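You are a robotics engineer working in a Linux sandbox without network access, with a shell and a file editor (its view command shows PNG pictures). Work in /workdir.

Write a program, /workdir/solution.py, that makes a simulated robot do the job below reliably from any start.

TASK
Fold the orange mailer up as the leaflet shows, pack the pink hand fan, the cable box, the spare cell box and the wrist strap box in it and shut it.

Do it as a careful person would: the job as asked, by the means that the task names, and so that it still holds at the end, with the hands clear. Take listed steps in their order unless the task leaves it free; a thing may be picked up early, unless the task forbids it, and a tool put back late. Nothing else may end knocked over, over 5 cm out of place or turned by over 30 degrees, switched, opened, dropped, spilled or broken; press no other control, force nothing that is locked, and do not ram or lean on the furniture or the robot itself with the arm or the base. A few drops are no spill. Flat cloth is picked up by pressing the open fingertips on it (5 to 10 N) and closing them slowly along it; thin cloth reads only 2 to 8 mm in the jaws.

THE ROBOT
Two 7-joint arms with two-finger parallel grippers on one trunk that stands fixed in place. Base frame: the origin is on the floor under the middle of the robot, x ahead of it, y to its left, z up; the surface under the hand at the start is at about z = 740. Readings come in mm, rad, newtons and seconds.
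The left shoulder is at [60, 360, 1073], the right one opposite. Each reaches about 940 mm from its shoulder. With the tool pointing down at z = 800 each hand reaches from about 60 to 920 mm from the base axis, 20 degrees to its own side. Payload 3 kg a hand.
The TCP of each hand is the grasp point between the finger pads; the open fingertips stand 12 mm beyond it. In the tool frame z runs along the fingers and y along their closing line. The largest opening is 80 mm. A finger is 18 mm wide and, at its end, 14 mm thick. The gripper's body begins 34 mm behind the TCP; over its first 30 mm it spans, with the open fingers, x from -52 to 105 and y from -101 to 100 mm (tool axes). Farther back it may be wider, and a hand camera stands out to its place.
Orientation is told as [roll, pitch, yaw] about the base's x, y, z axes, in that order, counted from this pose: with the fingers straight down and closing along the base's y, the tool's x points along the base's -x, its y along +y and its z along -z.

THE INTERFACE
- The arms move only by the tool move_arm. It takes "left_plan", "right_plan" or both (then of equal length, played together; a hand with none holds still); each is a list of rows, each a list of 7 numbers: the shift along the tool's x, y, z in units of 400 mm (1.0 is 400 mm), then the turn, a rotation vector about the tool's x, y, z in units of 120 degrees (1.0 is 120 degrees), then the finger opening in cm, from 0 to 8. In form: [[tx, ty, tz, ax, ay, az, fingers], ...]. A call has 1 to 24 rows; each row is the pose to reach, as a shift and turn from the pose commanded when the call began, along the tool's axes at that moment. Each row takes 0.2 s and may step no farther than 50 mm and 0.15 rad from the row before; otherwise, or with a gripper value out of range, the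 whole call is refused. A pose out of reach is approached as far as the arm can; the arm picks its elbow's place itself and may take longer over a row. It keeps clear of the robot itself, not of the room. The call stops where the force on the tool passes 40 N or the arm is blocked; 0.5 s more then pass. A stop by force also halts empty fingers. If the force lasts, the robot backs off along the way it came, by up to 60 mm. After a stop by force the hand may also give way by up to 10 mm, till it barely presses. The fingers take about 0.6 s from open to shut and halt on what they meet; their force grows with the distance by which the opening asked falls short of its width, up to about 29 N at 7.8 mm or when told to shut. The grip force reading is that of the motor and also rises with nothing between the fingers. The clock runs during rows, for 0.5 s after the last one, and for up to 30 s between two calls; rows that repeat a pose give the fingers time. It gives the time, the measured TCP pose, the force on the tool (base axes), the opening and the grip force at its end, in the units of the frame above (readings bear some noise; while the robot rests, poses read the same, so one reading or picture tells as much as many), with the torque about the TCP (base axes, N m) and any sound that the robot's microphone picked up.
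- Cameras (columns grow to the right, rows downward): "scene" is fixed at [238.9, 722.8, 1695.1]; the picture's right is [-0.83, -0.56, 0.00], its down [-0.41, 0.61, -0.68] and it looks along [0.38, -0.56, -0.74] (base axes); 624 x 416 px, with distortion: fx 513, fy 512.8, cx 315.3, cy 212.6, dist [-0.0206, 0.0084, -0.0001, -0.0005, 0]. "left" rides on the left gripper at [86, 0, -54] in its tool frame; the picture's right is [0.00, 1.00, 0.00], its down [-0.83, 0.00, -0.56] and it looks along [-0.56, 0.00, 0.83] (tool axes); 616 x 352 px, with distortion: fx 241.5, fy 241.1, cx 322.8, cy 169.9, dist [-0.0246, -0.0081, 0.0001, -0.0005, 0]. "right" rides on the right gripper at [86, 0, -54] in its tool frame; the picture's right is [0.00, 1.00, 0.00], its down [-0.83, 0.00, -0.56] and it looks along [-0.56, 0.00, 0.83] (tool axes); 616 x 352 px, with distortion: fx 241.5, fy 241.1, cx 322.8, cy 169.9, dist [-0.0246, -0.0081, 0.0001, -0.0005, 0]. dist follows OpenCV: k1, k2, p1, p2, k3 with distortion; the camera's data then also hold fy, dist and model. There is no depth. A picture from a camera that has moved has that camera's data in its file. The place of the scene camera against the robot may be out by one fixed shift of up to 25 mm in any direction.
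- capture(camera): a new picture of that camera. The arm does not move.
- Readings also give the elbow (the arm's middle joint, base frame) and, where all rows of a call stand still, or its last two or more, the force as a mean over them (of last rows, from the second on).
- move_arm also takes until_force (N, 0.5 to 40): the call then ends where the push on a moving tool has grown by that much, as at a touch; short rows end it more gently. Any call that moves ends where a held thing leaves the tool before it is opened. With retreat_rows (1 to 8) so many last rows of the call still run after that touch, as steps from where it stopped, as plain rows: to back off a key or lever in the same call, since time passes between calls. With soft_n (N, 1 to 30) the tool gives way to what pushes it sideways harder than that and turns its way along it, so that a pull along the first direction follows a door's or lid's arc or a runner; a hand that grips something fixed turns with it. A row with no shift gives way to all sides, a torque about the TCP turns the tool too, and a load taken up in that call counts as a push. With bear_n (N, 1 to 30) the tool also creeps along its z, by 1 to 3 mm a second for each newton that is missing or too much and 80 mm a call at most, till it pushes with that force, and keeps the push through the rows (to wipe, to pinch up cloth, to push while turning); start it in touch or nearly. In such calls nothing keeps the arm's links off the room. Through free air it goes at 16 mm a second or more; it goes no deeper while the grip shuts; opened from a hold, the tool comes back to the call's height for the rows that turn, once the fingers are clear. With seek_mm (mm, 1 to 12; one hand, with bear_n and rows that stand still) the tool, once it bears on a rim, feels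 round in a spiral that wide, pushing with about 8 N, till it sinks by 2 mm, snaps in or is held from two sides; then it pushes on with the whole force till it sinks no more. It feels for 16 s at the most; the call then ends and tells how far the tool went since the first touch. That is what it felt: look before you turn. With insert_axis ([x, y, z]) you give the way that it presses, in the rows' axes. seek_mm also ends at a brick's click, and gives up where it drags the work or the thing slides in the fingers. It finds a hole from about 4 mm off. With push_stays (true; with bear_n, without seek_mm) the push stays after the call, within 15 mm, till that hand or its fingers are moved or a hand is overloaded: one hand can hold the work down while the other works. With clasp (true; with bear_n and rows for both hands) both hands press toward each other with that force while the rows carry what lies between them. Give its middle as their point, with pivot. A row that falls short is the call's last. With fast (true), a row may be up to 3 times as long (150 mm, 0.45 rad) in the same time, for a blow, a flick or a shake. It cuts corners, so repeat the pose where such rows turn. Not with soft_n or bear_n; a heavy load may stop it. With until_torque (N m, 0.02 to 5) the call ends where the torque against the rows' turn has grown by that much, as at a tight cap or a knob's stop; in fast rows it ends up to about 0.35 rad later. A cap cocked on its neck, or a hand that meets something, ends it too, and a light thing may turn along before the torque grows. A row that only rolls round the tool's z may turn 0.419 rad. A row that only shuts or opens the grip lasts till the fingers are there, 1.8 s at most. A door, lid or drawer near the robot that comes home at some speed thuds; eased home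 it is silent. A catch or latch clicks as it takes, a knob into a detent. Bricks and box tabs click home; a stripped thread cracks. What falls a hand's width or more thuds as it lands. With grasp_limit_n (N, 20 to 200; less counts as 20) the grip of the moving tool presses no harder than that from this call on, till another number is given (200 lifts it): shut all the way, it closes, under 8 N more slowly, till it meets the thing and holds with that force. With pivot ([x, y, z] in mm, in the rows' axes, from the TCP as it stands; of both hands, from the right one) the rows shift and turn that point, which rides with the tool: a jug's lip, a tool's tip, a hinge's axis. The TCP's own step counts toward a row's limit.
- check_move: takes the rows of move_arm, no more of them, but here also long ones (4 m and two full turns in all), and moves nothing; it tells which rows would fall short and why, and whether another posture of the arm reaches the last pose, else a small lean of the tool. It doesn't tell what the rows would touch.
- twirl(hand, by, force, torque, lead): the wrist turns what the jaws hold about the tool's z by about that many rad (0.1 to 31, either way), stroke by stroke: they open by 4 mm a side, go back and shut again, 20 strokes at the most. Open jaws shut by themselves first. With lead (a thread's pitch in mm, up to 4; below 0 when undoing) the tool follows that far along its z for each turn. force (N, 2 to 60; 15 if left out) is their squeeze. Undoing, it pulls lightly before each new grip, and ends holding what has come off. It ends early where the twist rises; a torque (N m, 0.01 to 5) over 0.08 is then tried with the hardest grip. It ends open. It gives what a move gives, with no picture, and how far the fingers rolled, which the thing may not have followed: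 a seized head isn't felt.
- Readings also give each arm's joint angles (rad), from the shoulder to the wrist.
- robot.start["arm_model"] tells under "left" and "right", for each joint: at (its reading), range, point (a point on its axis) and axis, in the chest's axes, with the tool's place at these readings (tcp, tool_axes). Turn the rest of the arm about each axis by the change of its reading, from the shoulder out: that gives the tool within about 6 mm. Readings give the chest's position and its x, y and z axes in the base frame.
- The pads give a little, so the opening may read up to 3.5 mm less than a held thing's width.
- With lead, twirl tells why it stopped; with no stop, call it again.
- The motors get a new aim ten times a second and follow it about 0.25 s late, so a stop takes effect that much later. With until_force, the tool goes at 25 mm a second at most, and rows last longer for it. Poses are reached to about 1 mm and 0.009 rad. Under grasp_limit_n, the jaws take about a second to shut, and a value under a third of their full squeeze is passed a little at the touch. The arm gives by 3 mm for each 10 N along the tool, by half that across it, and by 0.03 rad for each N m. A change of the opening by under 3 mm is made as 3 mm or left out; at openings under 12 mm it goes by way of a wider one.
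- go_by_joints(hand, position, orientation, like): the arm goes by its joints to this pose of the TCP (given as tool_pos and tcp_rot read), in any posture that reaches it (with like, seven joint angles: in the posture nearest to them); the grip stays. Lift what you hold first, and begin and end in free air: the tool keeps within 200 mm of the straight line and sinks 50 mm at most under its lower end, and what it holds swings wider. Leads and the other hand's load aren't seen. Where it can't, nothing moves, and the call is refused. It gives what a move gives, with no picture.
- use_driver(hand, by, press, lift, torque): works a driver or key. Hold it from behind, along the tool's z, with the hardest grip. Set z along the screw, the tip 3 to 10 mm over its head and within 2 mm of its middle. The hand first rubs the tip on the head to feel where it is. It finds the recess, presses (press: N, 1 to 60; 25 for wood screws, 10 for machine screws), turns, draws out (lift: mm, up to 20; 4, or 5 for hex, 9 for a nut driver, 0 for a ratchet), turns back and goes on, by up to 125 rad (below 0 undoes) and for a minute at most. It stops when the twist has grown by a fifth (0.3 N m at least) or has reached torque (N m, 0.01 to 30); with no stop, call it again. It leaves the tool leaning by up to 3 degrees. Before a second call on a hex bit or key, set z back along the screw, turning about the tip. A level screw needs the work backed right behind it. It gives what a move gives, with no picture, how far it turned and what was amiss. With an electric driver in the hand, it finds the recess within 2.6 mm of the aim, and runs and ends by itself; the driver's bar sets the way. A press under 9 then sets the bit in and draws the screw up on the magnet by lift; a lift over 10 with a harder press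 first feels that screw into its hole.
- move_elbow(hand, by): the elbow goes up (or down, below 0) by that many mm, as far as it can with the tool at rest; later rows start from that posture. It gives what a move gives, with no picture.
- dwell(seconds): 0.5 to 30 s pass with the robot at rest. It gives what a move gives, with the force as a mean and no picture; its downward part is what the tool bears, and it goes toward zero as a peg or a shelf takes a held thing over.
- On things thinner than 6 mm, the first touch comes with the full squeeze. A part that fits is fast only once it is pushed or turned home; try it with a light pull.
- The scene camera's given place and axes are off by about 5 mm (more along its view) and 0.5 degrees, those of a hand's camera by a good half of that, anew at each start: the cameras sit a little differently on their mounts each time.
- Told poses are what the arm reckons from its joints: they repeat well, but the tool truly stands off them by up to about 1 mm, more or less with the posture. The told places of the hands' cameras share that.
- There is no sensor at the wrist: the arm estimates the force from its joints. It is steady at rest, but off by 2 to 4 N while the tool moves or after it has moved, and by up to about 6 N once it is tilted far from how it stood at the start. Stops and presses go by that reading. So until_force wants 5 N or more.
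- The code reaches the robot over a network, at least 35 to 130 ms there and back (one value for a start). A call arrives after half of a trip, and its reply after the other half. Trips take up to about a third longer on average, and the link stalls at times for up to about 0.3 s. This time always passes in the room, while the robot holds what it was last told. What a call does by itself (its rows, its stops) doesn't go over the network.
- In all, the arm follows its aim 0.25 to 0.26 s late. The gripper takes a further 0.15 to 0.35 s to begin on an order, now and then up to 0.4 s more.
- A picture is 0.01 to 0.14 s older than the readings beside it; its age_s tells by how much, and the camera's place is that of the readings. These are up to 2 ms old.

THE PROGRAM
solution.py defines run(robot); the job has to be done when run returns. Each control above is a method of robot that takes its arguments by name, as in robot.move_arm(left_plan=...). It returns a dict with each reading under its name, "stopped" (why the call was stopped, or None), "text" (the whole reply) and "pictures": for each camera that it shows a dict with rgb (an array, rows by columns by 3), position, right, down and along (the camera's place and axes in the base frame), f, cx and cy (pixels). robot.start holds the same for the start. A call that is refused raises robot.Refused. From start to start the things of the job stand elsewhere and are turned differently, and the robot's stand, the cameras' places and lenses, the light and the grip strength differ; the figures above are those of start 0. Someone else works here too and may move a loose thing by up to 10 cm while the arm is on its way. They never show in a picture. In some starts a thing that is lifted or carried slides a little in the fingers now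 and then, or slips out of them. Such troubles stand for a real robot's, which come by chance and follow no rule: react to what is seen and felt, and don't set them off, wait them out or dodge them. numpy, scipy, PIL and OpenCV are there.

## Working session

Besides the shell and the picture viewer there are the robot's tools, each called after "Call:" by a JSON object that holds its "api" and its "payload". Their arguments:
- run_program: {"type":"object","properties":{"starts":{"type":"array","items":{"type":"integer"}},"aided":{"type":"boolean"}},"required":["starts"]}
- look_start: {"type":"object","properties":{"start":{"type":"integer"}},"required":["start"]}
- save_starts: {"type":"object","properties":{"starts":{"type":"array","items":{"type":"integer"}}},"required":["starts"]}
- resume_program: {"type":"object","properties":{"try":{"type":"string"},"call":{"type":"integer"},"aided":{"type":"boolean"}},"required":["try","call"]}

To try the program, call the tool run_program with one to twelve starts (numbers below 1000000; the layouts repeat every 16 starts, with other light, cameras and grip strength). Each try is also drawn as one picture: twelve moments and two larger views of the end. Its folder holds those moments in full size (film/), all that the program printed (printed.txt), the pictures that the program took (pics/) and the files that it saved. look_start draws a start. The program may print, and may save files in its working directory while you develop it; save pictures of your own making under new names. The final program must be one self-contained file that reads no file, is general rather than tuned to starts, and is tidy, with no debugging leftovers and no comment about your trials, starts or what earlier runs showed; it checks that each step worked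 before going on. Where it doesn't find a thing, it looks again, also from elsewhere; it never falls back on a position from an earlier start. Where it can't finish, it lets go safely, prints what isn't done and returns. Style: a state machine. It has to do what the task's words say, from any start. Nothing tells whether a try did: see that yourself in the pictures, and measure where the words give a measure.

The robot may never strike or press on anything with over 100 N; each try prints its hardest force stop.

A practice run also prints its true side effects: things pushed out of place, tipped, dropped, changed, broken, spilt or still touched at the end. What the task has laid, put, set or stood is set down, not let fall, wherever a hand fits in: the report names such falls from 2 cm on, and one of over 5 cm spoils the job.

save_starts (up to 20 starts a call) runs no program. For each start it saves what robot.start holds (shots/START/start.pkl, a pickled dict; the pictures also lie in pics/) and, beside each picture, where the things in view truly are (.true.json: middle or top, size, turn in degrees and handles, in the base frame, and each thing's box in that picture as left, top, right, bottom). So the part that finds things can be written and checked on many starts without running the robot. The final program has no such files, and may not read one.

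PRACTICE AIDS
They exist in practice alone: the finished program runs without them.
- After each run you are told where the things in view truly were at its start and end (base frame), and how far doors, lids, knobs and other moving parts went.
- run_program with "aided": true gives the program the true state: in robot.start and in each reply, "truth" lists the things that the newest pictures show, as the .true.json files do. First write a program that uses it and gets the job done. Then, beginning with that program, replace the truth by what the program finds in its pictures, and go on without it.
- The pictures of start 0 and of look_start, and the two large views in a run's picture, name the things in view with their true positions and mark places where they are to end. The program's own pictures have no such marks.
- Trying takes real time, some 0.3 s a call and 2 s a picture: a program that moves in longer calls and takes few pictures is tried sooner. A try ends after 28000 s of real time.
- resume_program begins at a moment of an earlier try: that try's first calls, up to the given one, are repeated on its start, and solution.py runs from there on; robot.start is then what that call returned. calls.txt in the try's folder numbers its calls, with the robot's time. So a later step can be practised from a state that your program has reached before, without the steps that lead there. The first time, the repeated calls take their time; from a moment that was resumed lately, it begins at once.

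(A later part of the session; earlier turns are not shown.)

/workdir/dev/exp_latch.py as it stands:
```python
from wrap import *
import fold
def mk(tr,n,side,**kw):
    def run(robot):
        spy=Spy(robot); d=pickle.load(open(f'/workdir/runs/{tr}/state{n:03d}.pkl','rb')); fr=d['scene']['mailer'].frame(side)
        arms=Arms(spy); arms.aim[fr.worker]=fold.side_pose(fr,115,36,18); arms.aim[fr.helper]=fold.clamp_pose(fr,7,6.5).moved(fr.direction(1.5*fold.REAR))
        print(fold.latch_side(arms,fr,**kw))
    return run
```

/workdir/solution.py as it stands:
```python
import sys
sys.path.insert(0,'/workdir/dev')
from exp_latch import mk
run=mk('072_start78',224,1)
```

Call:
{"api": "resume_program", "payload": {"try": "073_start78", "call": 251, "aided": true}}

```text
start 78: the program ran to its end; ended at 506 s after 6 calls; force stops 0; side effects: sample box front is still touched; sample box right side is still touched; sample box right inner is still touched; sample box right roll is still touched; picture: runs/074_start78/film.png
truly, at the start (base frame, mm): orange mailer middle [415.0, -29.0, 741.0], turned -78.0 degrees; pink hand fan middle [422.0, 288.0, 765.0], turned -11.0 degrees; orange mailer inside top [418.0, -28.0, 743.0], turned -78.0 degrees; cable box middle [707.0, -285.0, 750.0], turned -163.0 degrees; spare cell box middle [678.0, -428.0, 752.0], turned -146.0 degrees; wrist strap box middle [437.0, -384.0, 749.0], turned 53.0 degrees; orange mailer right inner wall middle [464.0, -256.0, 741.0], turned to 0.0 degrees (shut 90.0, open 0.0); orange mailer right wall top middle [455.0, -216.0, 741.0], turned to 0.0 degrees (shut 90.0, open 0.0); orange mailer right outer wall middle [447.0, -176.0, 741.0], turned to -0.0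 degrees (shut 90.0, open 0.0); orange mailer back wall middle [519.0, -6.0, 741.0], turned to -0.0 degrees (shut 90.0, open 0.0); orange mailer left back ear middle [487.0, 132.0, 741.0], turned to 0.0 degrees (shut 90.0, open 0.0); orange mailer right back ear middle [548.0, -145.0, 741.0], turned to 0.0 degrees (shut 90.0, open 0.0); orange mailer left outer wall middle [382.0, 119.0, 741.0], turned to 0.0 degrees (shut 90.0, open 0.0); orange mailer lid middle [621.0, 16.0, 741.0], turned to -0.0 degrees (shut 90.0, open 0.0); orange mailer right front ear middle [342.0, -189.0, 741.0], turned to -0.0 degrees (shut 90.0, open 0.0); orange mailer left lid wing middle [594.0, 144.0, 741.0], turned to 0.0 degrees (shut 90.0, open 0.0)
truly, at the end (base frame, mm): orange mailer middle [445.0, -32.0, 742.0], turned -91.0 degrees; pink hand fan middle [469.0, 417.0, 765.0], turned -12.0 degrees; orange mailer inside top [449.0, -32.0, 744.0], turned -91.0 degrees; cable box middle [707.0, -285.0, 750.0], turned -163.0 degrees; spare cell box middle [678.0, -428.0, 752.0], turned -146.0 degrees; wrist strap box middle [437.0, -384.0, 749.0], turned 53.0 degrees; orange mailer right inner wall middle [444.0, -139.0, 779.0], turned to 89.8 degrees (shut 90.0, open 0.0); orange mailer right outer wall middle [443.0, -145.0, 779.0], turned to 89.7 degrees (shut 90.0, open 0.0); orange mailer right wall top middle [444.0, -142.0, 817.0], turned to 90.6 degrees (shut 90.0, open 0.0); orange mailer right front ear middle [405.0, -141.0, 778.0], turned to 89.6 degrees (shut 90.0, open 0.0); orange mailer left front ear middle [407.0, 81.0, 780.0], turned to 85.7 degrees (shut 90.0, open 0.0); orange mailer right back ear middle [482.0, -142.0, 779.0], turned to 89.6 degrees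 (shut 90.0, open 0.0); orange mailer front wall middle [375.0, -31.0, 780.0], turned to 88.8 degrees (shut 90.0, open 0.0); orange mailer left outer wall middle [446.0, 119.0, 743.0], turned to -0.1 degrees (shut 90.0, open 0.0); orange mailer left back ear middle [485.0, 82.0, 780.0], turned to 83.0 degrees (shut 90.0, open 0.0); orange mailer right lid wing middle [517.0, -164.0, 885.0], turned to 0.2 degrees (shut 90.0, open 0.0)
truly, parts that move: orange mailer right inner wall turns from 90 (shut) to 0 (open) degrees: 0 at the start, 0 to 110.2 on the way, 89.8 at the end; orange mailer right wall top turns from 90 (shut) to 0 (open) degrees: 0 at the start, 0 to 90.6 on the way, 90.6 at the end; orange mailer right outer wall turns from 90 (shut) to 0 (open) degrees: -0 at the start, -0 to 90.3 on the way, 89.7 at the end; orange mailer back wall turns from 90 (shut) to 0 (open) degrees: -0 at the start, -0 to 83.8 on the way, 83.8 at the end; orange mailer left back ear turns from 90 (shut) to 0 (open) degrees: 0 at the start, 0 to 83.3 on the way, 83 at the end; orange mailer right back ear turns from 90 (shut) to 0 (open) degrees: 0 at the start, 0 to 97 on the way, 89.6 at the end; orange mailer left outer wall turns from 90 (shut) to 0 (open) degrees: 0 at the start, -0.1 to 0 on the way, -0.1 at the end; orange mailer lid turns from 90 (shut) to 0 (open) degrees: -0 at the start, -0 to 0.7 on the way, 0.6 at the end
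True
```

```bash
cd /workdir; dev/l | cut -c1-130; sed -i 's/224,1)/289,-1)/; s/072_/073_/' solution.py
```

```text
runs/074_start78
0  l[-86.8,-68.1,52.5]F[0,-1,-2]g6 r[105.5,-2.9,47.9]F[-3,0,0]g19 M[445,-31,741]-90t0 B=84 F=89 Lbe=83 Lfe=86 Rbe=90 Rfe=90 Rin=92
1  l[-86.9,-68.1,52.4]F[1,-1,-2]g6  lsw19
2  l[-86.8,-68.1,52.4]F[1,-1,-2]g6  lsw19
3  r[109.5,-1.1,48.4]F[-2,0,0]g9.2 M[445,-31,741]-91t0 Rin=110 Rtop=70
4  r[109.5,-1.0,48.4]F[-2,-1,0]g9.2 
5  r[110.9,-3.5,45.9]F[-2,3,23]g9.7 M[445,-31,743]-90t1 Rin=100 Rtop=80 !heard: click,click
6  r[109.9,-2.2,44.9]F[-2,5,19]g9.7 M[445,-32,741]-91t0 Rin=90 Rtop=91
```

Call:
{"api": "resume_program", "payload": {"try": "073_start78", "call": 316, "aided": true}}

```text
start 78: the program ran to its end; ended at 679 s after 34 calls; force stops 0; side effects: sample box front is still touched; sample box left side is still touched; sample box left inner is still touched; sample box left roll is still touched; picture: runs/075_start78/film.png
truly, at the start (base frame, mm): orange mailer middle [415.0, -29.0, 741.0], turned -78.0 degrees; pink hand fan middle [422.0, 288.0, 765.0], turned -11.0 degrees; orange mailer inside top [418.0, -28.0, 743.0], turned -78.0 degrees; cable box middle [707.0, -285.0, 750.0], turned -163.0 degrees; spare cell box middle [678.0, -428.0, 752.0], turned -146.0 degrees; wrist strap box middle [437.0, -384.0, 749.0], turned 53.0 degrees; orange mailer right inner wall middle [464.0, -256.0, 741.0], turned to 0.0 degrees (shut 90.0, open 0.0); orange mailer right wall top middle [455.0, -216.0, 741.0], turned to 0.0 degrees (shut 90.0, open 0.0); orange mailer right outer wall middle [447.0, -176.0, 741.0], turned to -0.0 degrees (shut 90.0, open 0.0); orange mailer back wall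 middle [519.0, -6.0, 741.0], turned to -0.0 degrees (shut 90.0, open 0.0); orange mailer left back ear middle [487.0, 132.0, 741.0], turned to 0.0 degrees (shut 90.0, open 0.0); orange mailer right back ear middle [548.0, -145.0, 741.0], turned to 0.0 degrees (shut 90.0, open 0.0); orange mailer left outer wall middle [382.0, 119.0, 741.0], turned to 0.0 degrees (shut 90.0, open 0.0); orange mailer lid middle [621.0, 16.0, 741.0], turned to -0.0 degrees (shut 90.0, open 0.0); orange mailer right front ear middle [342.0, -189.0, 741.0], turned to -0.0 degrees (shut 90.0, open 0.0); orange mailer left lid wing middle [594.0, 144.0, 741.0], turned to 0.0 degrees (shut 90.0, open 0.0)
truly, at the end (base frame, mm): orange mailer middle [446.0, -32.0, 742.0], turned -91.0 degrees; pink hand fan middle [469.0, 417.0, 765.0], turned -12.0 degrees; cable box middle [707.0, -285.0, 750.0], turned -163.0 degrees; spare cell box middle [678.0, -428.0, 752.0], turned -146.0 degrees; orange mailer left inner wall middle [448.0, 75.0, 780.0], turned to 96.3 degrees (shut 90.0, open 0.0); orange mailer left outer wall middle [448.0, 82.0, 779.0], turned to 89.7 degrees (shut 90.0, open 0.0); orange mailer left wall top middle [448.0, 78.0, 817.0], turned to 84.1 degrees (shut 90.0, open 0.0); orange mailer left front ear middle [410.0, 79.0, 778.0], turned to 89.6 degrees (shut 90.0, open 0.0); orange mailer left back ear middle [486.0, 78.0, 778.0], turned to 89.6 degrees (shut 90.0, open 0.0); orange mailer right inner wall middle [443.0, -138.0, 780.0], turned to 90.6 degrees (shut 90.0, open 0.0); orange mailer right outer wall middle [443.0, -145.0, 779.0], turned to 89.6 degrees (shut 90.0, open 0.0); orange mailer right wall top middle [443.0, -142.0, 817.0], turned to 88.8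 degrees (shut 90.0, open 0.0); orange mailer front wall middle [377.0, -30.0, 779.0], turned to 90.0 degrees (shut 90.0, open 0.0); orange mailer left lid wing middle [520.0, 97.0, 885.0], turned to 0.0 degrees (shut 90.0, open 0.0); orange mailer back wall middle [515.0, -33.0, 779.0], turned to 89.1 degrees (shut 90.0, open 0.0); orange mailer lid middle [517.0, -33.0, 884.0], turned to -0.0 degrees (shut 90.0, open 0.0)
truly, parts that move: orange mailer right inner wall turns from 90 (shut) to 0 (open) degrees: 0 at the start, 0 to 110.9 on the way, 90.6 at the end; orange mailer right wall top turns from 90 (shut) to 0 (open) degrees: 0 at the start, 0 to 89.9 on the way, 88.8 at the end; orange mailer right outer wall turns from 90 (shut) to 0 (open) degrees: -0 at the start, -0 to 90.4 on the way, 89.6 at the end; orange mailer back wall turns from 90 (shut) to 0 (open) degrees: -0 at the start, -0 to 89.1 on the way, 89.1 at the end; orange mailer left back ear turns from 90 (shut) to 0 (open) degrees: 0 at the start, 0 to 90 on the way, 89.6 at the end; orange mailer right back ear turns from 90 (shut) to 0 (open) degrees: 0 at the start, 0 to 90.7 on the way, 89.6 at the end; orange mailer left outer wall turns from 90 (shut) to 0 (open) degrees: 0 at the start, 0 to 90.3 on the way, 89.7 at the end; orange mailer lid turns from 90 (shut) to 0 (open) degrees: -0 at the start, -0.1 to -0 on the way, -0 at the end
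True
```

```bash
cd /workdir; dev/l | cut -c1-130
```

```text
runs/075_start78
0  l[-104.8,-0.0,49.6]F[3,-1,5]g22 r[85.6,-68.9,52.0]F[-2,-1,-1]g6 M[446,-32,741]-91t0 F=89 Lbe=90 Lfe=90 Lin=65 Lout=89 Ltop=98 R
1  r[85.6,-68.7,52.0]F[-2,-2,-1]g6  rsw17
2  r[85.6,-68.7,52.0]F[-2,-2,-1]g6  rsw17
3  l[-104.9,-0.3,49.9]F[4,1,4]g20 M[446,-28,741]-91t0 Lin=70 Ltop=94
4  l[-103.6,-0.2,48.0]F[2,0,2]g26 M[446,-27,741]-91t0 Lin=64 Ltop=96
5  l[-104.0,0.4,48.5]F[0,2,2]g20 Lin=75 Ltop=90
6  l[-102.9,0.3,48.5]F[1,1,1]g26 M[446,-26,741]-91t0 Lin=68 Ltop=91
7  l[-105.3,0.4,48.7]F[1,1,4]g19 M[446,-28,741]-91t0 Lin=79 Ltop=87
8  l[-103.8,-0.4,48.1]F[1,0,1]g25 M[446,-26,741]-91t0 Lin=73 Ltop=88
9  l[-105.3,0.1,48.4]F[0,0,3]g18 M[446,-28,741]-91t0 Lin=86 Lout=90 Ltop=81
10  l[-104.4,-0.0,48.3]F[0,0,-1]g24 M[446,-27,741]-91t0 Lin=78 Lout=89 Ltop=84
11  l[-106.1,0.0,49.0]F[0,0,2]g18 M[446,-29,741]-91t0 Lin=87 Lout=90 Ltop=81
12  l[-104.7,-0.2,48.2]F[2,-1,0]g23 M[446,-28,741]-91t0 Lin=80 Lout=89 Ltop=83
13  l[-106.2,-0.3,48.5]F[0,0,2]g17 M[446,-29,741]-91t0 Lin=89 Lout=90 Ltop=79
14  l[-107.3,-0.7,48.3]F[2,-1,26]g17 Lin=91
15  l[-107.6,-0.8,46.2]F[0,4,20]g16 Lin=95 Ltop=76
16  r[88.8,-68.3,52.4]F[-2,0,1]g6  rsw17
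17  l[-107.6,-0.6,48.7]F[-1,0,0]g15 M[446,-30,743]-91t0 Lin=98 Ltop=74
18  l[-105.7,-0.5,48.6]F[0,0,0]g20 M[446,-28,741]-91t0 Lin=88 Lout=89 Ltop=78
19  l[-107.7,-0.5,48.8]F[0,1,2]g14 M[446,-30,741]-91t0 Lin=98 Lout=90 Ltop=73
20  l[-105.6,-0.4,48.7]F[0,-1,1]g20 M[446,-28,741]-91t0 Lin=89 Lout=89 Ltop=77
21  l[-107.5,-0.3,49.0]F[0,-1,1]g14 M[446,-30,741]-91t0 Lin=100 Lout=90 Ltop=72
22  l[-105.5,-0.2,48.6]F[1,0,1]g20 M[446,-28,741]-91t0 Lin=91 Lout=89 Ltop=76
23  l[-107.6,-0.2,49.1]F[-1,0,1]g14 M[446,-30,741]-91t0 Lin=100 Lout=90 Ltop=72
24  l[-105.4,0.2,48.0]F[1,0,0]g19 M[446,-28,741]-91t0 Lin=90 Lout=89 Ltop=77
25  l[-107.4,-0.2,48.8]F[-1,0,2]g13 M[446,-30,741]-91t0 Lin=103 Lout=90 Ltop=71
26  l[-106.5,-0.4,48.8]F[1,-1,0]g18 M[446,-29,741]-91t0 Lin=92 Lout=89 Ltop=76
27  l[-107.7,-0.4,49.0]F[0,0,1]g14 M[446,-30,741]-91t0 Lin=101 Lout=90 Ltop=72
28  l[-108.5,-0.5,47.1]F[0,2,22]g13 Lin=103
29  l[-108.6,-0.3,47.2]F[-1,3,22]g13 
30  r[87.8,-68.4,52.5]F[-2,0,1]g6  rsw17
31  l[-110.0,-0.7,47.9]F[0,0,0]g9.4 M[447,-33,741]-91t0 Lin=107 Ltop=73
32  l[-110.2,0.2,48.4]F[0,0,-1]g9.2 M[446,-33,741]-91t0 
33  l[-110.6,-0.7,46.2]F[-1,2,21]g9.4 M[446,-32,741]-91t0 Lin=101 Ltop=79
34  l[-110.4,-1.0,45.7]F[0,3,18]g9.4 Lin=96 Ltop=84 !heard: click,click
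```

```bash
cd /workdir && wc dev/*.py && cat dev/use dev/build.py dev/s dev/l
```

```text
    35    116   2485 dev/arm.py
    28    166   1183 dev/build.py
    87    344   4734 dev/dbg.py
     2      7    132 dev/ed.py
     8     19    416 dev/exp_latch.py
   450   2853  22577 dev/fold.py
   177    731   7529 dev/job.py
    18     47    909 dev/kin.py
    20     79    960 dev/latch.py
    11     29    529 dev/lay.py
   127    744   5541 dev/model.py
    12     44    612 dev/mont.py
   265   1362  11323 dev/motion.py
   123    593   5045 dev/pack.py
   157   1042   8886 dev/plan.py
   103    573   5294 dev/scene.py
    33     92   1601 dev/shape.py
    43    175   2582 dev/shots.py
   269   1776  14996 dev/sight.py
    14     55    902 dev/st.py
    13     62    805 dev/t1.py
    19     86   1046 dev/t10.py
    31    120   1537 dev/t11.py
    16     56    902 dev/t2.py
    18     72   1208 dev/t3.py
     7     34    481 dev/t4.py
    24    112   1639 dev/t5.py
     6     41    513 dev/t6.py
    10     36    537 dev/t7.py
    12     53    815 dev/t8.py
    11     49    768 dev/t9.py
    26     58   1286 dev/util.py
    62    287   4011 dev/wrap.py
  2237  11913 113784 total
#!/bin/bash
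# make solution.py the debug wrapper with the given options
cat > /workdir/solution.py <<EE
import sys
sys.path.insert(0,'/workdir/dev')
from wrap import run,OPT
OPT.update($1)
EE
"concatenate the modules into the self-contained solution"
import re,sys
DOC='''"""Fold the orange mailer, pack the fan and the three cartons into it and shut it.

The hand cameras find the blank by fitting a hinged model of it to its outline. The front
wall and the tuck are creased first and then serve as handles to bring the blank square to
the robot; back wall, ears and side walls follow, then the goods, the wings and the lid.
After each step the mailer is looked at again, and the next step follows from what is seen.
Lengths are in mm and angles in degrees unless said otherwise.
"""
'''
HEAD='''import re
from collections import Counter, namedtuple
from contextlib import suppress
from functools import partial
from itertools import chain, cycle, islice, product

import cv2
import numpy as np
from scipy import ndimage
from scipy.spatial.transform import Rotation

'''
parts=[]
for m in 'motion model sight fold scene plan pack job'.split():
    s=open(f'/workdir/dev/{m}.py').read()
    parts.append(re.sub(r'^(import|from) .*\n','',s,flags=re.M).strip('\n'))
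open(sys.argv[1] if len(sys.argv)>1 else '/workdir/solution.py','w').write(DOC+HEAD+'\n\n\n'.join(parts)+'\n')
#!/bin/bash
# state summary of the runs of the last call (or of run prefix $1); only notable looks are shown
cd /workdir; n=${1:-$(ls runs|tail -1|cut -c1-3)}; for d in runs/${n}*; do echo "== $d"; python - $d <<'P'
import sys,re
o=''
for l in open(sys.argv[1]+'/log.txt'):
    if l.startswith('## '): o+=' | '+re.sub(r' t=\d+','',l[3:].strip()).replace('raise_flap','flap').replace('move_mailer','mv').replace('turn_','').replace('lock_side','lock').replace('hand fan','fan').replace('spare cell box','cell').replace('cable box','cable').replace('wrist strap box','strap').replace('clear_away','park')[:95]
    elif l.startswith('  seen'):
        e=re.search(r'err (\S+)',l)
        if e and max(abs(float(v)) for v in e.group(1).split(','))>2.2: o+=' ERR'+e.group(1)
        for k,a,b in re.findall(r'(\w+)=(-?\d+)/(-?\d+)',l):
            if abs(int(a)-int(b))>10 or k in('Rw','Lw') and int(b)<85 or k=='lid' and int(a)>20: o+=f' {k}={a}/{b}'
        e=re.search(r'agree (\S+)',l)
        if e and float(e.group(1))<0.93: o+=' A'+e.group(1)
print(o)
P
done
#!/bin/bash
# show the log of the last run
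cd /workdir; d=$(ls -d runs/*|tail -1); echo $d; tail -n ${1:-200} $d/log.txt
```

```bash
cd /workdir && cat dev/motion.py dev/model.py
```

```text
import re

import numpy as np
from scipy.spatial.transform import Rotation

HANDS = ("left", "right")
SIDES = (1, -1)
MIRROR = {"left": -1, "right": 1}
ROWS = 22                                    # per call, which keeps its turn under half a circle
TABLE_Z = 740.0
TIP = 12.0                                   # fingertips beyond the TCP
SHOULDER = {"left": np.array([60.0, 360.0]), "right": np.array([60.0, -360.0])}
TOOL_DOWN = np.diag([-1.0, 1.0, -1.0])
UP = np.array([0.0, 0.0, 1.0])


class StepFailed(Exception):
    """A step did not have its effect; the state machine decides what follows."""


def sind(a):
    return np.sin(np.radians(a))


def cosd(a):
    return np.cos(np.radians(a))


def vec(*v):
    return np.array(v, float)


def unit(v):
    return np.asarray(v, float) / np.linalg.norm(v)


def turn(axis, degrees):
    return Rotation.from_rotvec(unit(axis) * np.radians(degrees)).as_matrix()


def wrap(degrees, period=360.0):
    return (degrees + period / 2) % period - period / 2


def sweep(a, b, step):
    """Values from a (left out) to b, no farther apart than step."""
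    return np.linspace(a, b, max(1, int(np.ceil(abs(b - a) / step))) + 1)[1:]


class Pose:
    """A TCP pose in the base frame, with the opening of the jaws in mm."""

    def __init__(self, p, R, gap):
        self.p, self.R, self.gap = np.array(p, float), R, float(gap)

    def moved(self, shift):
        return Pose(self.p + shift, self.R, self.gap)

    def opened(self, gap):
        return Pose(self.p, self.R, gap)

    def turned(self, axis, degrees):
        return Pose(self.p, self.R @ turn(axis, degrees), self.gap)

    def at_height(self, z):
        return self.moved(UP * (TABLE_Z + z - self.p[2]))


def spare_reach(hand, pose):
    """How much farther, in mm, the arm could stretch at this pose."""
    wrist = pose.p - 210 * pose.R[:, 2] - np.r_[SHOULDER[hand], 1073.0]
    along = wrist @ pose.R[:, 2]
    return 715 - np.hypot(np.sqrt(wrist @ wrist - along ** 2) - 88, along)


def twist(hand, pose):
    """How far the camera has turned outward from facing the robot, within the wrist's range."""
    return 75 + wrap(MIRROR[hand] * np.degrees(np.arctan2(-pose.R[1, 0], -pose.R[0, 0])) - 75)


def turn_between(hand, a, b):
    """The rotation vector from one pose to another, the long way round where the wrist needs it."""
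    short, change = Rotation.from_matrix(a.R.T @ b.R).as_rotvec(), twist(hand, b) - twist(hand, a)
    if abs(change) > 150 and change * MIRROR[hand] * (a.R @ short)[2] < 0:
        return short - 2 * np.pi * unit(short)
    return short


def comfortable(hand, pose, spare):
    """Whether a pose with the fingers roughly down leaves the arm stretch, room and wrist twist."""
    wrist = (pose.p - 210 * pose.R[:, 2])[:2] - SHOULDER[hand]
    bearing = MIRROR[hand] * np.degrees(np.arctan2(wrist[1], wrist[0]))
    yaw, radius = twist(hand, pose), np.linalg.norm(wrist)
    bent_back = np.degrees(np.arccos(min(1, -pose.R[2, 2]))) * (pose.R[:2, 2] @ wrist > 0)
    return (spare_reach(hand, pose) > spare and radius > 303 + spare / 2 and wrist[0] > 170 + spare
            and bent_back < radius / 10 - 3 and -80 < yaw < 252 and -105 < yaw - bearing < 195)


class Frame:
    """A frame on the table top. With side -1 it is mirrored, so that one
    description of a fold serves both halves of the mailer and both hands."""

    def __init__(self, x, y, yaw, side=1):
        self.x, self.y, self.yaw, self.side = x, y, yaw, side
        self.origin = vec(x, y, TABLE_Z)
        self.axes = turn(UP, yaw) @ np.diag([side, 1.0, 1.0])
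        self.worker, self.helper = HANDS[::-side]

    def on(self, side):
        return Frame(self.x, self.y, self.yaw, side)

    def point(self, p):
        return self.origin + np.asarray(p, float) @ self.axes.T

    def direction(self, d):
        return self.axes @ np.asarray(d, float)

    def local(self, p):
        return (np.asarray(p, float) - self.origin) @ self.axes

    def pose(self, p, fingers, camera, gap, across=0.0, along=TIP):
        """The pose whose tool point (0, across, along) lies at p."""
        z = unit(self.direction(fingers))
        x = self.direction(camera)
        x = unit(x - z * (x @ z))
        R = np.column_stack([x, np.cross(z, x), z])
        return Pose(self.point(p) - R @ vec(0, self.side * across, along), R, gap)


class Arms:
    """Absolute moves of both arms on top of the robot's relative rows."""

    def __init__(self, robot):
        self.robot, self.reading = robot, robot.start
        self.aim = {hand: self.pose(hand) for hand in HANDS}
        self.clicks = 0
        self.trails = {}                     # the way that each loaded hand has come

    def pose(self, hand):
        R = Rotation.from_euler("xyz", self.reading[hand + "_tcp_rot"]).as_matrix() @ TOOL_DOWN
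        return Pose(self.reading[hand + "_tool_pos"], R, np.clip(self.gap(hand), 0, 80))

    def gap(self, hand):
        return self.reading[hand + "_grip_width"]

    def force(self, hand):
        return np.array(self.reading[hand + "_contact_force"])

    def holds(self, hand):
        return self.reading[hand + "_grasp_force"] > 3.5 and self.gap(hand) > self.aim[hand].gap + 1

    def go(self, hand, path, **options):
        return self.together({hand: path}, **options)

    def together(self, paths, step=40.0, swing=0.14, **options):
        """Lead hands through their waypoints in step; step and swing bound one row."""
        paths = {h: p if isinstance(p, list) else [p] for h, p in paths.items()}
        rows = {h: [self.aim[h]] for h in paths}
        for i in range(max(map(len, paths.values()))):
            legs = {h: (rows[h][-1], p[min(i, len(p) - 1)]) for h, p in paths.items()}
            turns = {h: turn_between(h, a, b) for h, (a, b) in legs.items()}
            count = max(max(np.linalg.norm(b.p - a.p) / step, np.linalg.norm(turns[h]) / swing)
                        for h, (a, b) in legs.items())
            for t in sweep(0, 1, 1 / max(count, 1)):
                for h, (a, b) in legs.items():
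                    R = a.R @ Rotation.from_rotvec(turns[h] * t).as_matrix()
                    rows[h].append(Pose(a.p + (b.p - a.p) * t, R, b.gap))
        for first in range(1, max(map(len, rows.values())), ROWS):
            aims = dict(self.aim)
            stop = self._play({h: r[first:first + ROWS] for h, r in rows.items()}, options)
            row = re.search(r"row (\d+)", stop or "")
            done = first + (int(row.group(1)) if row else 1 if stop else ROWS)
            for hand, trail in self.trails.items():
                trail += rows.get(hand, [])[first:done - bool(stop)]
            if stop and "held thing" in stop and not self.trails:
                rest = {h: rows[h][min(done, len(rows[h]) - 1):] if h in rows else aims[h] for h in HANDS}
                return self.together(rest, step, swing, **options)
            if stop:
                raise StepFailed(stop)

    def _play(self, rows, options):
        plans = {}
        for hand, poses in rows.items():
            a = self.aim[hand]
            plans[hand + "_plan"] = [
                np.r_[a.R.T @ (b.p - a.p) / 400,
                      Rotation.from_matrix(a.R.T @ b.R).as_rotvec() / np.radians(120),
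                      b.gap / 10].tolist() for b in poses]
        self._take(self.robot.move_arm(**plans, **options))
        self.aim.update({hand: poses[-1] for hand, poses in rows.items()})
        if self.reading["stopped"]:
            self._settle(HANDS)
            return self.reading["stopped"]
        short = re.findall(r"(left|right) hand out of reach\D*(\d+)", self.reading["text"])
        if any(np.linalg.norm(self.pose(hand).p - self.aim[hand].p) > 9 or int(row) < len(rows[hand]) for hand, row in short):
            self.aim.update({hand: poses[int(short[0][1]) - 1] for hand, poses in rows.items()})
            self._settle([hand for hand, _ in short])
            return f"row {short[0][1]} was out of reach"

    def _take(self, reading):
        self.reading = reading
        self.clicks += sum(line.count("click") for line in re.findall(r"heard:.*", reading["text"]))

    def _settle(self, hands):
        for hand in hands:
            self.aim[hand] = self.pose(hand).opened(self.aim[hand].gap)

    def unwind(self, hand, pose):
        """If the upper arm has wound itself round, come to this pose again in the plain posture,
        in which the elbow stands a little outward when the hand reaches down."""
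        if 0 < self.reading[hand + "_joint angles"][2] < 0.6:
            return
        rot = Rotation.from_matrix(pose.R @ TOOL_DOWN).as_euler("xyz")
        bearing = MIRROR[hand] * np.arctan2(*(pose.p[:2] - SHOULDER[hand])[::-1])
        like = [bearing - 0.3, 0.0, 0.3, 2.4, 0.4, 0.9, bearing - np.radians(twist(hand, pose))]
        self._take(self.robot.go_by_joints(hand=hand, position=pose.p.tolist(), orientation=rot.tolist(), like=like))
        self.aim[hand] = pose.opened(self.aim[hand].gap)

    def swing_elbow(self, hand, by):
        """Lower an elbow that stands outward, which takes the forearm away from the other one, or raise it."""
        if np.prod(self.reading[hand + "_joint angles"][1:3]) > 0:
            self._take(self.robot.move_elbow(hand=hand, by=by))

    def jaws(self, hand, gap):
        self.go(hand, self.aim[hand].opened(gap))

    def release(self, hand, gap=30):
        """Open, and twist a little so that no card clings to a pad."""
        free = self.aim[hand].opened(gap)
        self.go(hand, free)
        self.go(hand, [free.turned(UP, 10), free.turned(UP, 10), free])

    def wait(self, seconds):
        while seconds >= 0.5:
            self._take(self.robot.dwell(seconds=min(seconds, 30)))
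            seconds -= 30

    def press(self, hand, touch, depth):
        """Ease down on a level surface met at the pose touch, and aim depth mm into it."""
        self.go(hand, touch.moved(6 * UP), step=14)
        self.bear_down(hand, touch, depth)

    def bear_down(self, hand, touch, depth):
        """The arm gives way outward as it presses, so its aim is also drawn toward the shoulder."""
        inward = np.r_[unit(SHOULDER[hand] - touch.p[:2]), 0]
        self.go(hand, [touch, touch.moved((0.37 * inward - UP) * depth)], step=2)

    def rise(self, height):
        self.together({hand: aim.at_height(max(height, aim.p[2] - TABLE_Z)) for hand, aim in self.aim.items()}, step=25)

    def back_off(self):
        """Put back what is carried, let go and draw the hands out of the work, the one that presses last."""
        trails, self.trails = self.trails, {}
        for hand, trail in trails.items():
            if self.holds(hand):
                self.go(hand, trail[::-1], step=12)
        for hand in sorted(HANDS, key=lambda hand: self.force(hand)[2]):
            self.jaws(hand, max(self.pose(hand).gap, min(self.gap(hand) + 16, 50)))
            fingers = self.aim[hand].R[:, 2]
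            self.go(hand, self.aim[hand].moved(10 * UP - fingers * (140 if fingers[2] > -0.5 else 45)), step=10)
        self.rise(300)

    def true_aims(self):
        """In free air each hand stands where it is told to, whatever stops have done to its aim."""
        self._settle([hand for hand in HANDS if np.linalg.norm(self.pose(hand).p - self.aim[hand].p) > 2.5])
from collections import namedtuple
from motion import *
# ---------------------------------------------------------------- the things

CARD = 3.0


def slab(outline, low, high):
    """The corners of an upright convex prism."""
    return np.array([(x, y, z) for z in (low, high) for x, y in outline], float)


def rectangle(x0, x1, y0, y1):
    return [(x0, y0), (x1, y0), (x1, y1), (x0, y1)]


def die_cut():
    """The blank's panels as name: (parent, point on the crease, crease axis, corners).
    X runs along the base's long side and Y toward the lid; side panels carry their side."""
    tuck = [(97.5, 278.7), (97.5, 327), (94.5, 337), (87, 344.5), (77, 347.3)]
    ear = [(110, 72), (175.3, 72), (175.3, 126), (150, 139.5), (110, 142)]
    wing = [(102.3, 146), (120, 150), (135.5, 160.5), (150, 176), (167.7, 204), (167.7, 248.5), (102.3, 272)]
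    panels = {"base": (None, (0, 0), (1, 0), rectangle(-113.2, 113.2, -69, 69)),
              "front": ("base", (0, -69), (-1, 0), rectangle(-110, 110, -144.6, -69)),
              "back": ("base", (0, 69), (1, 0), rectangle(-110, 110, 69, 144)),
              "lid": ("back", (0, 144), (1, 0), rectangle(-102.3, 102.3, 144, 278.7)),
              "tuck": ("lid", (0, 278.7), (1, 0), tuck + [(-x, y) for x, y in tuck[::-1]])}
    for s in SIDES:
        for name, parent, crease, outline in (
                ("front ear", "front", 110, [(x, -y) for x, y in ear]),
                ("back ear", "back", 110, ear),
                ("wing", "lid", 102.3, wing),
                ("outer", "base", 113.2, rectangle(113.2, 188.4, -70.5, 70.5)),
                ("rim", ("outer", s), 188.4, rectangle(188.4, 195, -68, 68)),
                ("inner", ("rim", s), 195, [(195, -66.5), (268.7, -63.7), (268.7, 63.7), (195, 66.5)])):
            panels[name, s] = (parent, (s * crease, 0), (0, -s), [(s * x, y) for x, y in outline])
    return {name: (parent, vec(*crease, CARD / 2), vec(*axis, 0), slab(outline, 0, CARD))
            for name, (parent, crease, axis, outline) in panels.items()}


PANELS = die_cut()
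SIDE_WALL = ("outer", "rim", "inner", "back ear", "front ear")
PLACE = ("x", "y", "yaw")
Grip = namedtuple("Grip", "tips camera width squeeze packs")


class Thing(dict):
    """What is known of a thing: its place on the table and the figures of its shape."""

    def frame(self, side=1):
        return Frame(self["x"], self["y"], self["yaw"], side)

    def but(self, changes):
        return type(self)({**self, **dict(changes)})

    def moved(self, shift):
        return self.but({"x": self["x"] + shift[0], "y": self["y"] + shift[1]})

    def solids(self):
        frame = self.frame()
        return [frame.point(corners) + UP * self.get("z", 0) for corners in self.shape()]

    def bounds(self):
        """Boxes around the parts, in the thing's own frame."""
        return [(corners.min(0), corners.max(0)) for corners in self.shape()]

    def cloud(self):
        """Points spread over the tops of the parts."""
        points = [(x, y, high[2] + self.get("z", 0)) for low, high in self.bounds()
                  for x in (low[0], *sweep(low[0], high[0], 15)) for y in (low[1], *sweep(low[1], high[1], 15))]
        return self.frame().point(points)


class Mailer(Thing):
    """Also holds the angle of every crease, under the name of the panel that it carries."""

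    def shape(self):
        placed = {None: (np.eye(3), np.zeros(3))}
        for name, (parent, crease, axis, _) in PANELS.items():
            R, shift = placed[parent]
            folded = R @ turn(axis, self[name]) if self[name] else R
            placed[name] = folded, shift + (R - folded) @ crease
        return [panel[3] @ placed[name][0].T + placed[name][1] for name, panel in PANELS.items()]


class Carton(Thing):
    """A small box; its size is given as it lies: length, width, height."""

    period = 180

    def shape(self):
        length, width, height = self["size"]
        return [slab(rectangle(-length / 2, length / 2, -width / 2, width / 2), 0, height)]

    def postures(self):
        a, b, c = sorted(self["size"], reverse=True)
        return [self.but({"size": size}) for size in dict.fromkeys([(a, b, c), (a, c, b), (b, c, a)])]

    def grips(self):
        """The jaws stop just under the width, since the cartons are soft."""
        length, width, height = self["size"]
        return [Grip(vec(0, 0, max(7.5, height - 36)), vec(*camera, 0), span, span - 3, span == width)
                for camera, span in (((1, 0), width), ((-1, 0), width), ((0, 1), length), ((0, -1), length))]


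class Fan(Thing):
    """The fan lies on the rim of its head and the end of its handle, the head toward X."""

    period = 360

    def shape(self):
        ring = [(cosd(a), sind(a)) for a in range(0, 360, 20)]
        head = slab([(59 + 27.5 * c, 27.5 + 27.5 * s) for c, s in ring], -27.5, 27.5)
        handle = slab([(-86, 6), (-80, 0), (30, 8), (27, 47), (-82, 40), (-87, 34)], -10.7, 10.7)
        return [head[:, [0, 2, 1]], handle[:, [0, 2, 1]] + vec(0, self["offset"], 0)]

    def postures(self):
        return [self.but({"offset": offset}) for offset in (4.0, -4.0)]

    def grips(self):
        return [Grip(vec(-15, self["offset"], 31), vec(camera, 0, 0), 21.5, 0, camera < 0) for camera in SIDES]


GOODS = {"hand fan": Fan(colour="pink", offset=4.0),
         "spare cell box": Carton(colour="blue", size=(70, 24, 24)),
         "cable box": Carton(colour="white", size=(60, 36, 20)),
         "wrist strap box": Carton(colour="green", size=(50, 34, 18))}
```

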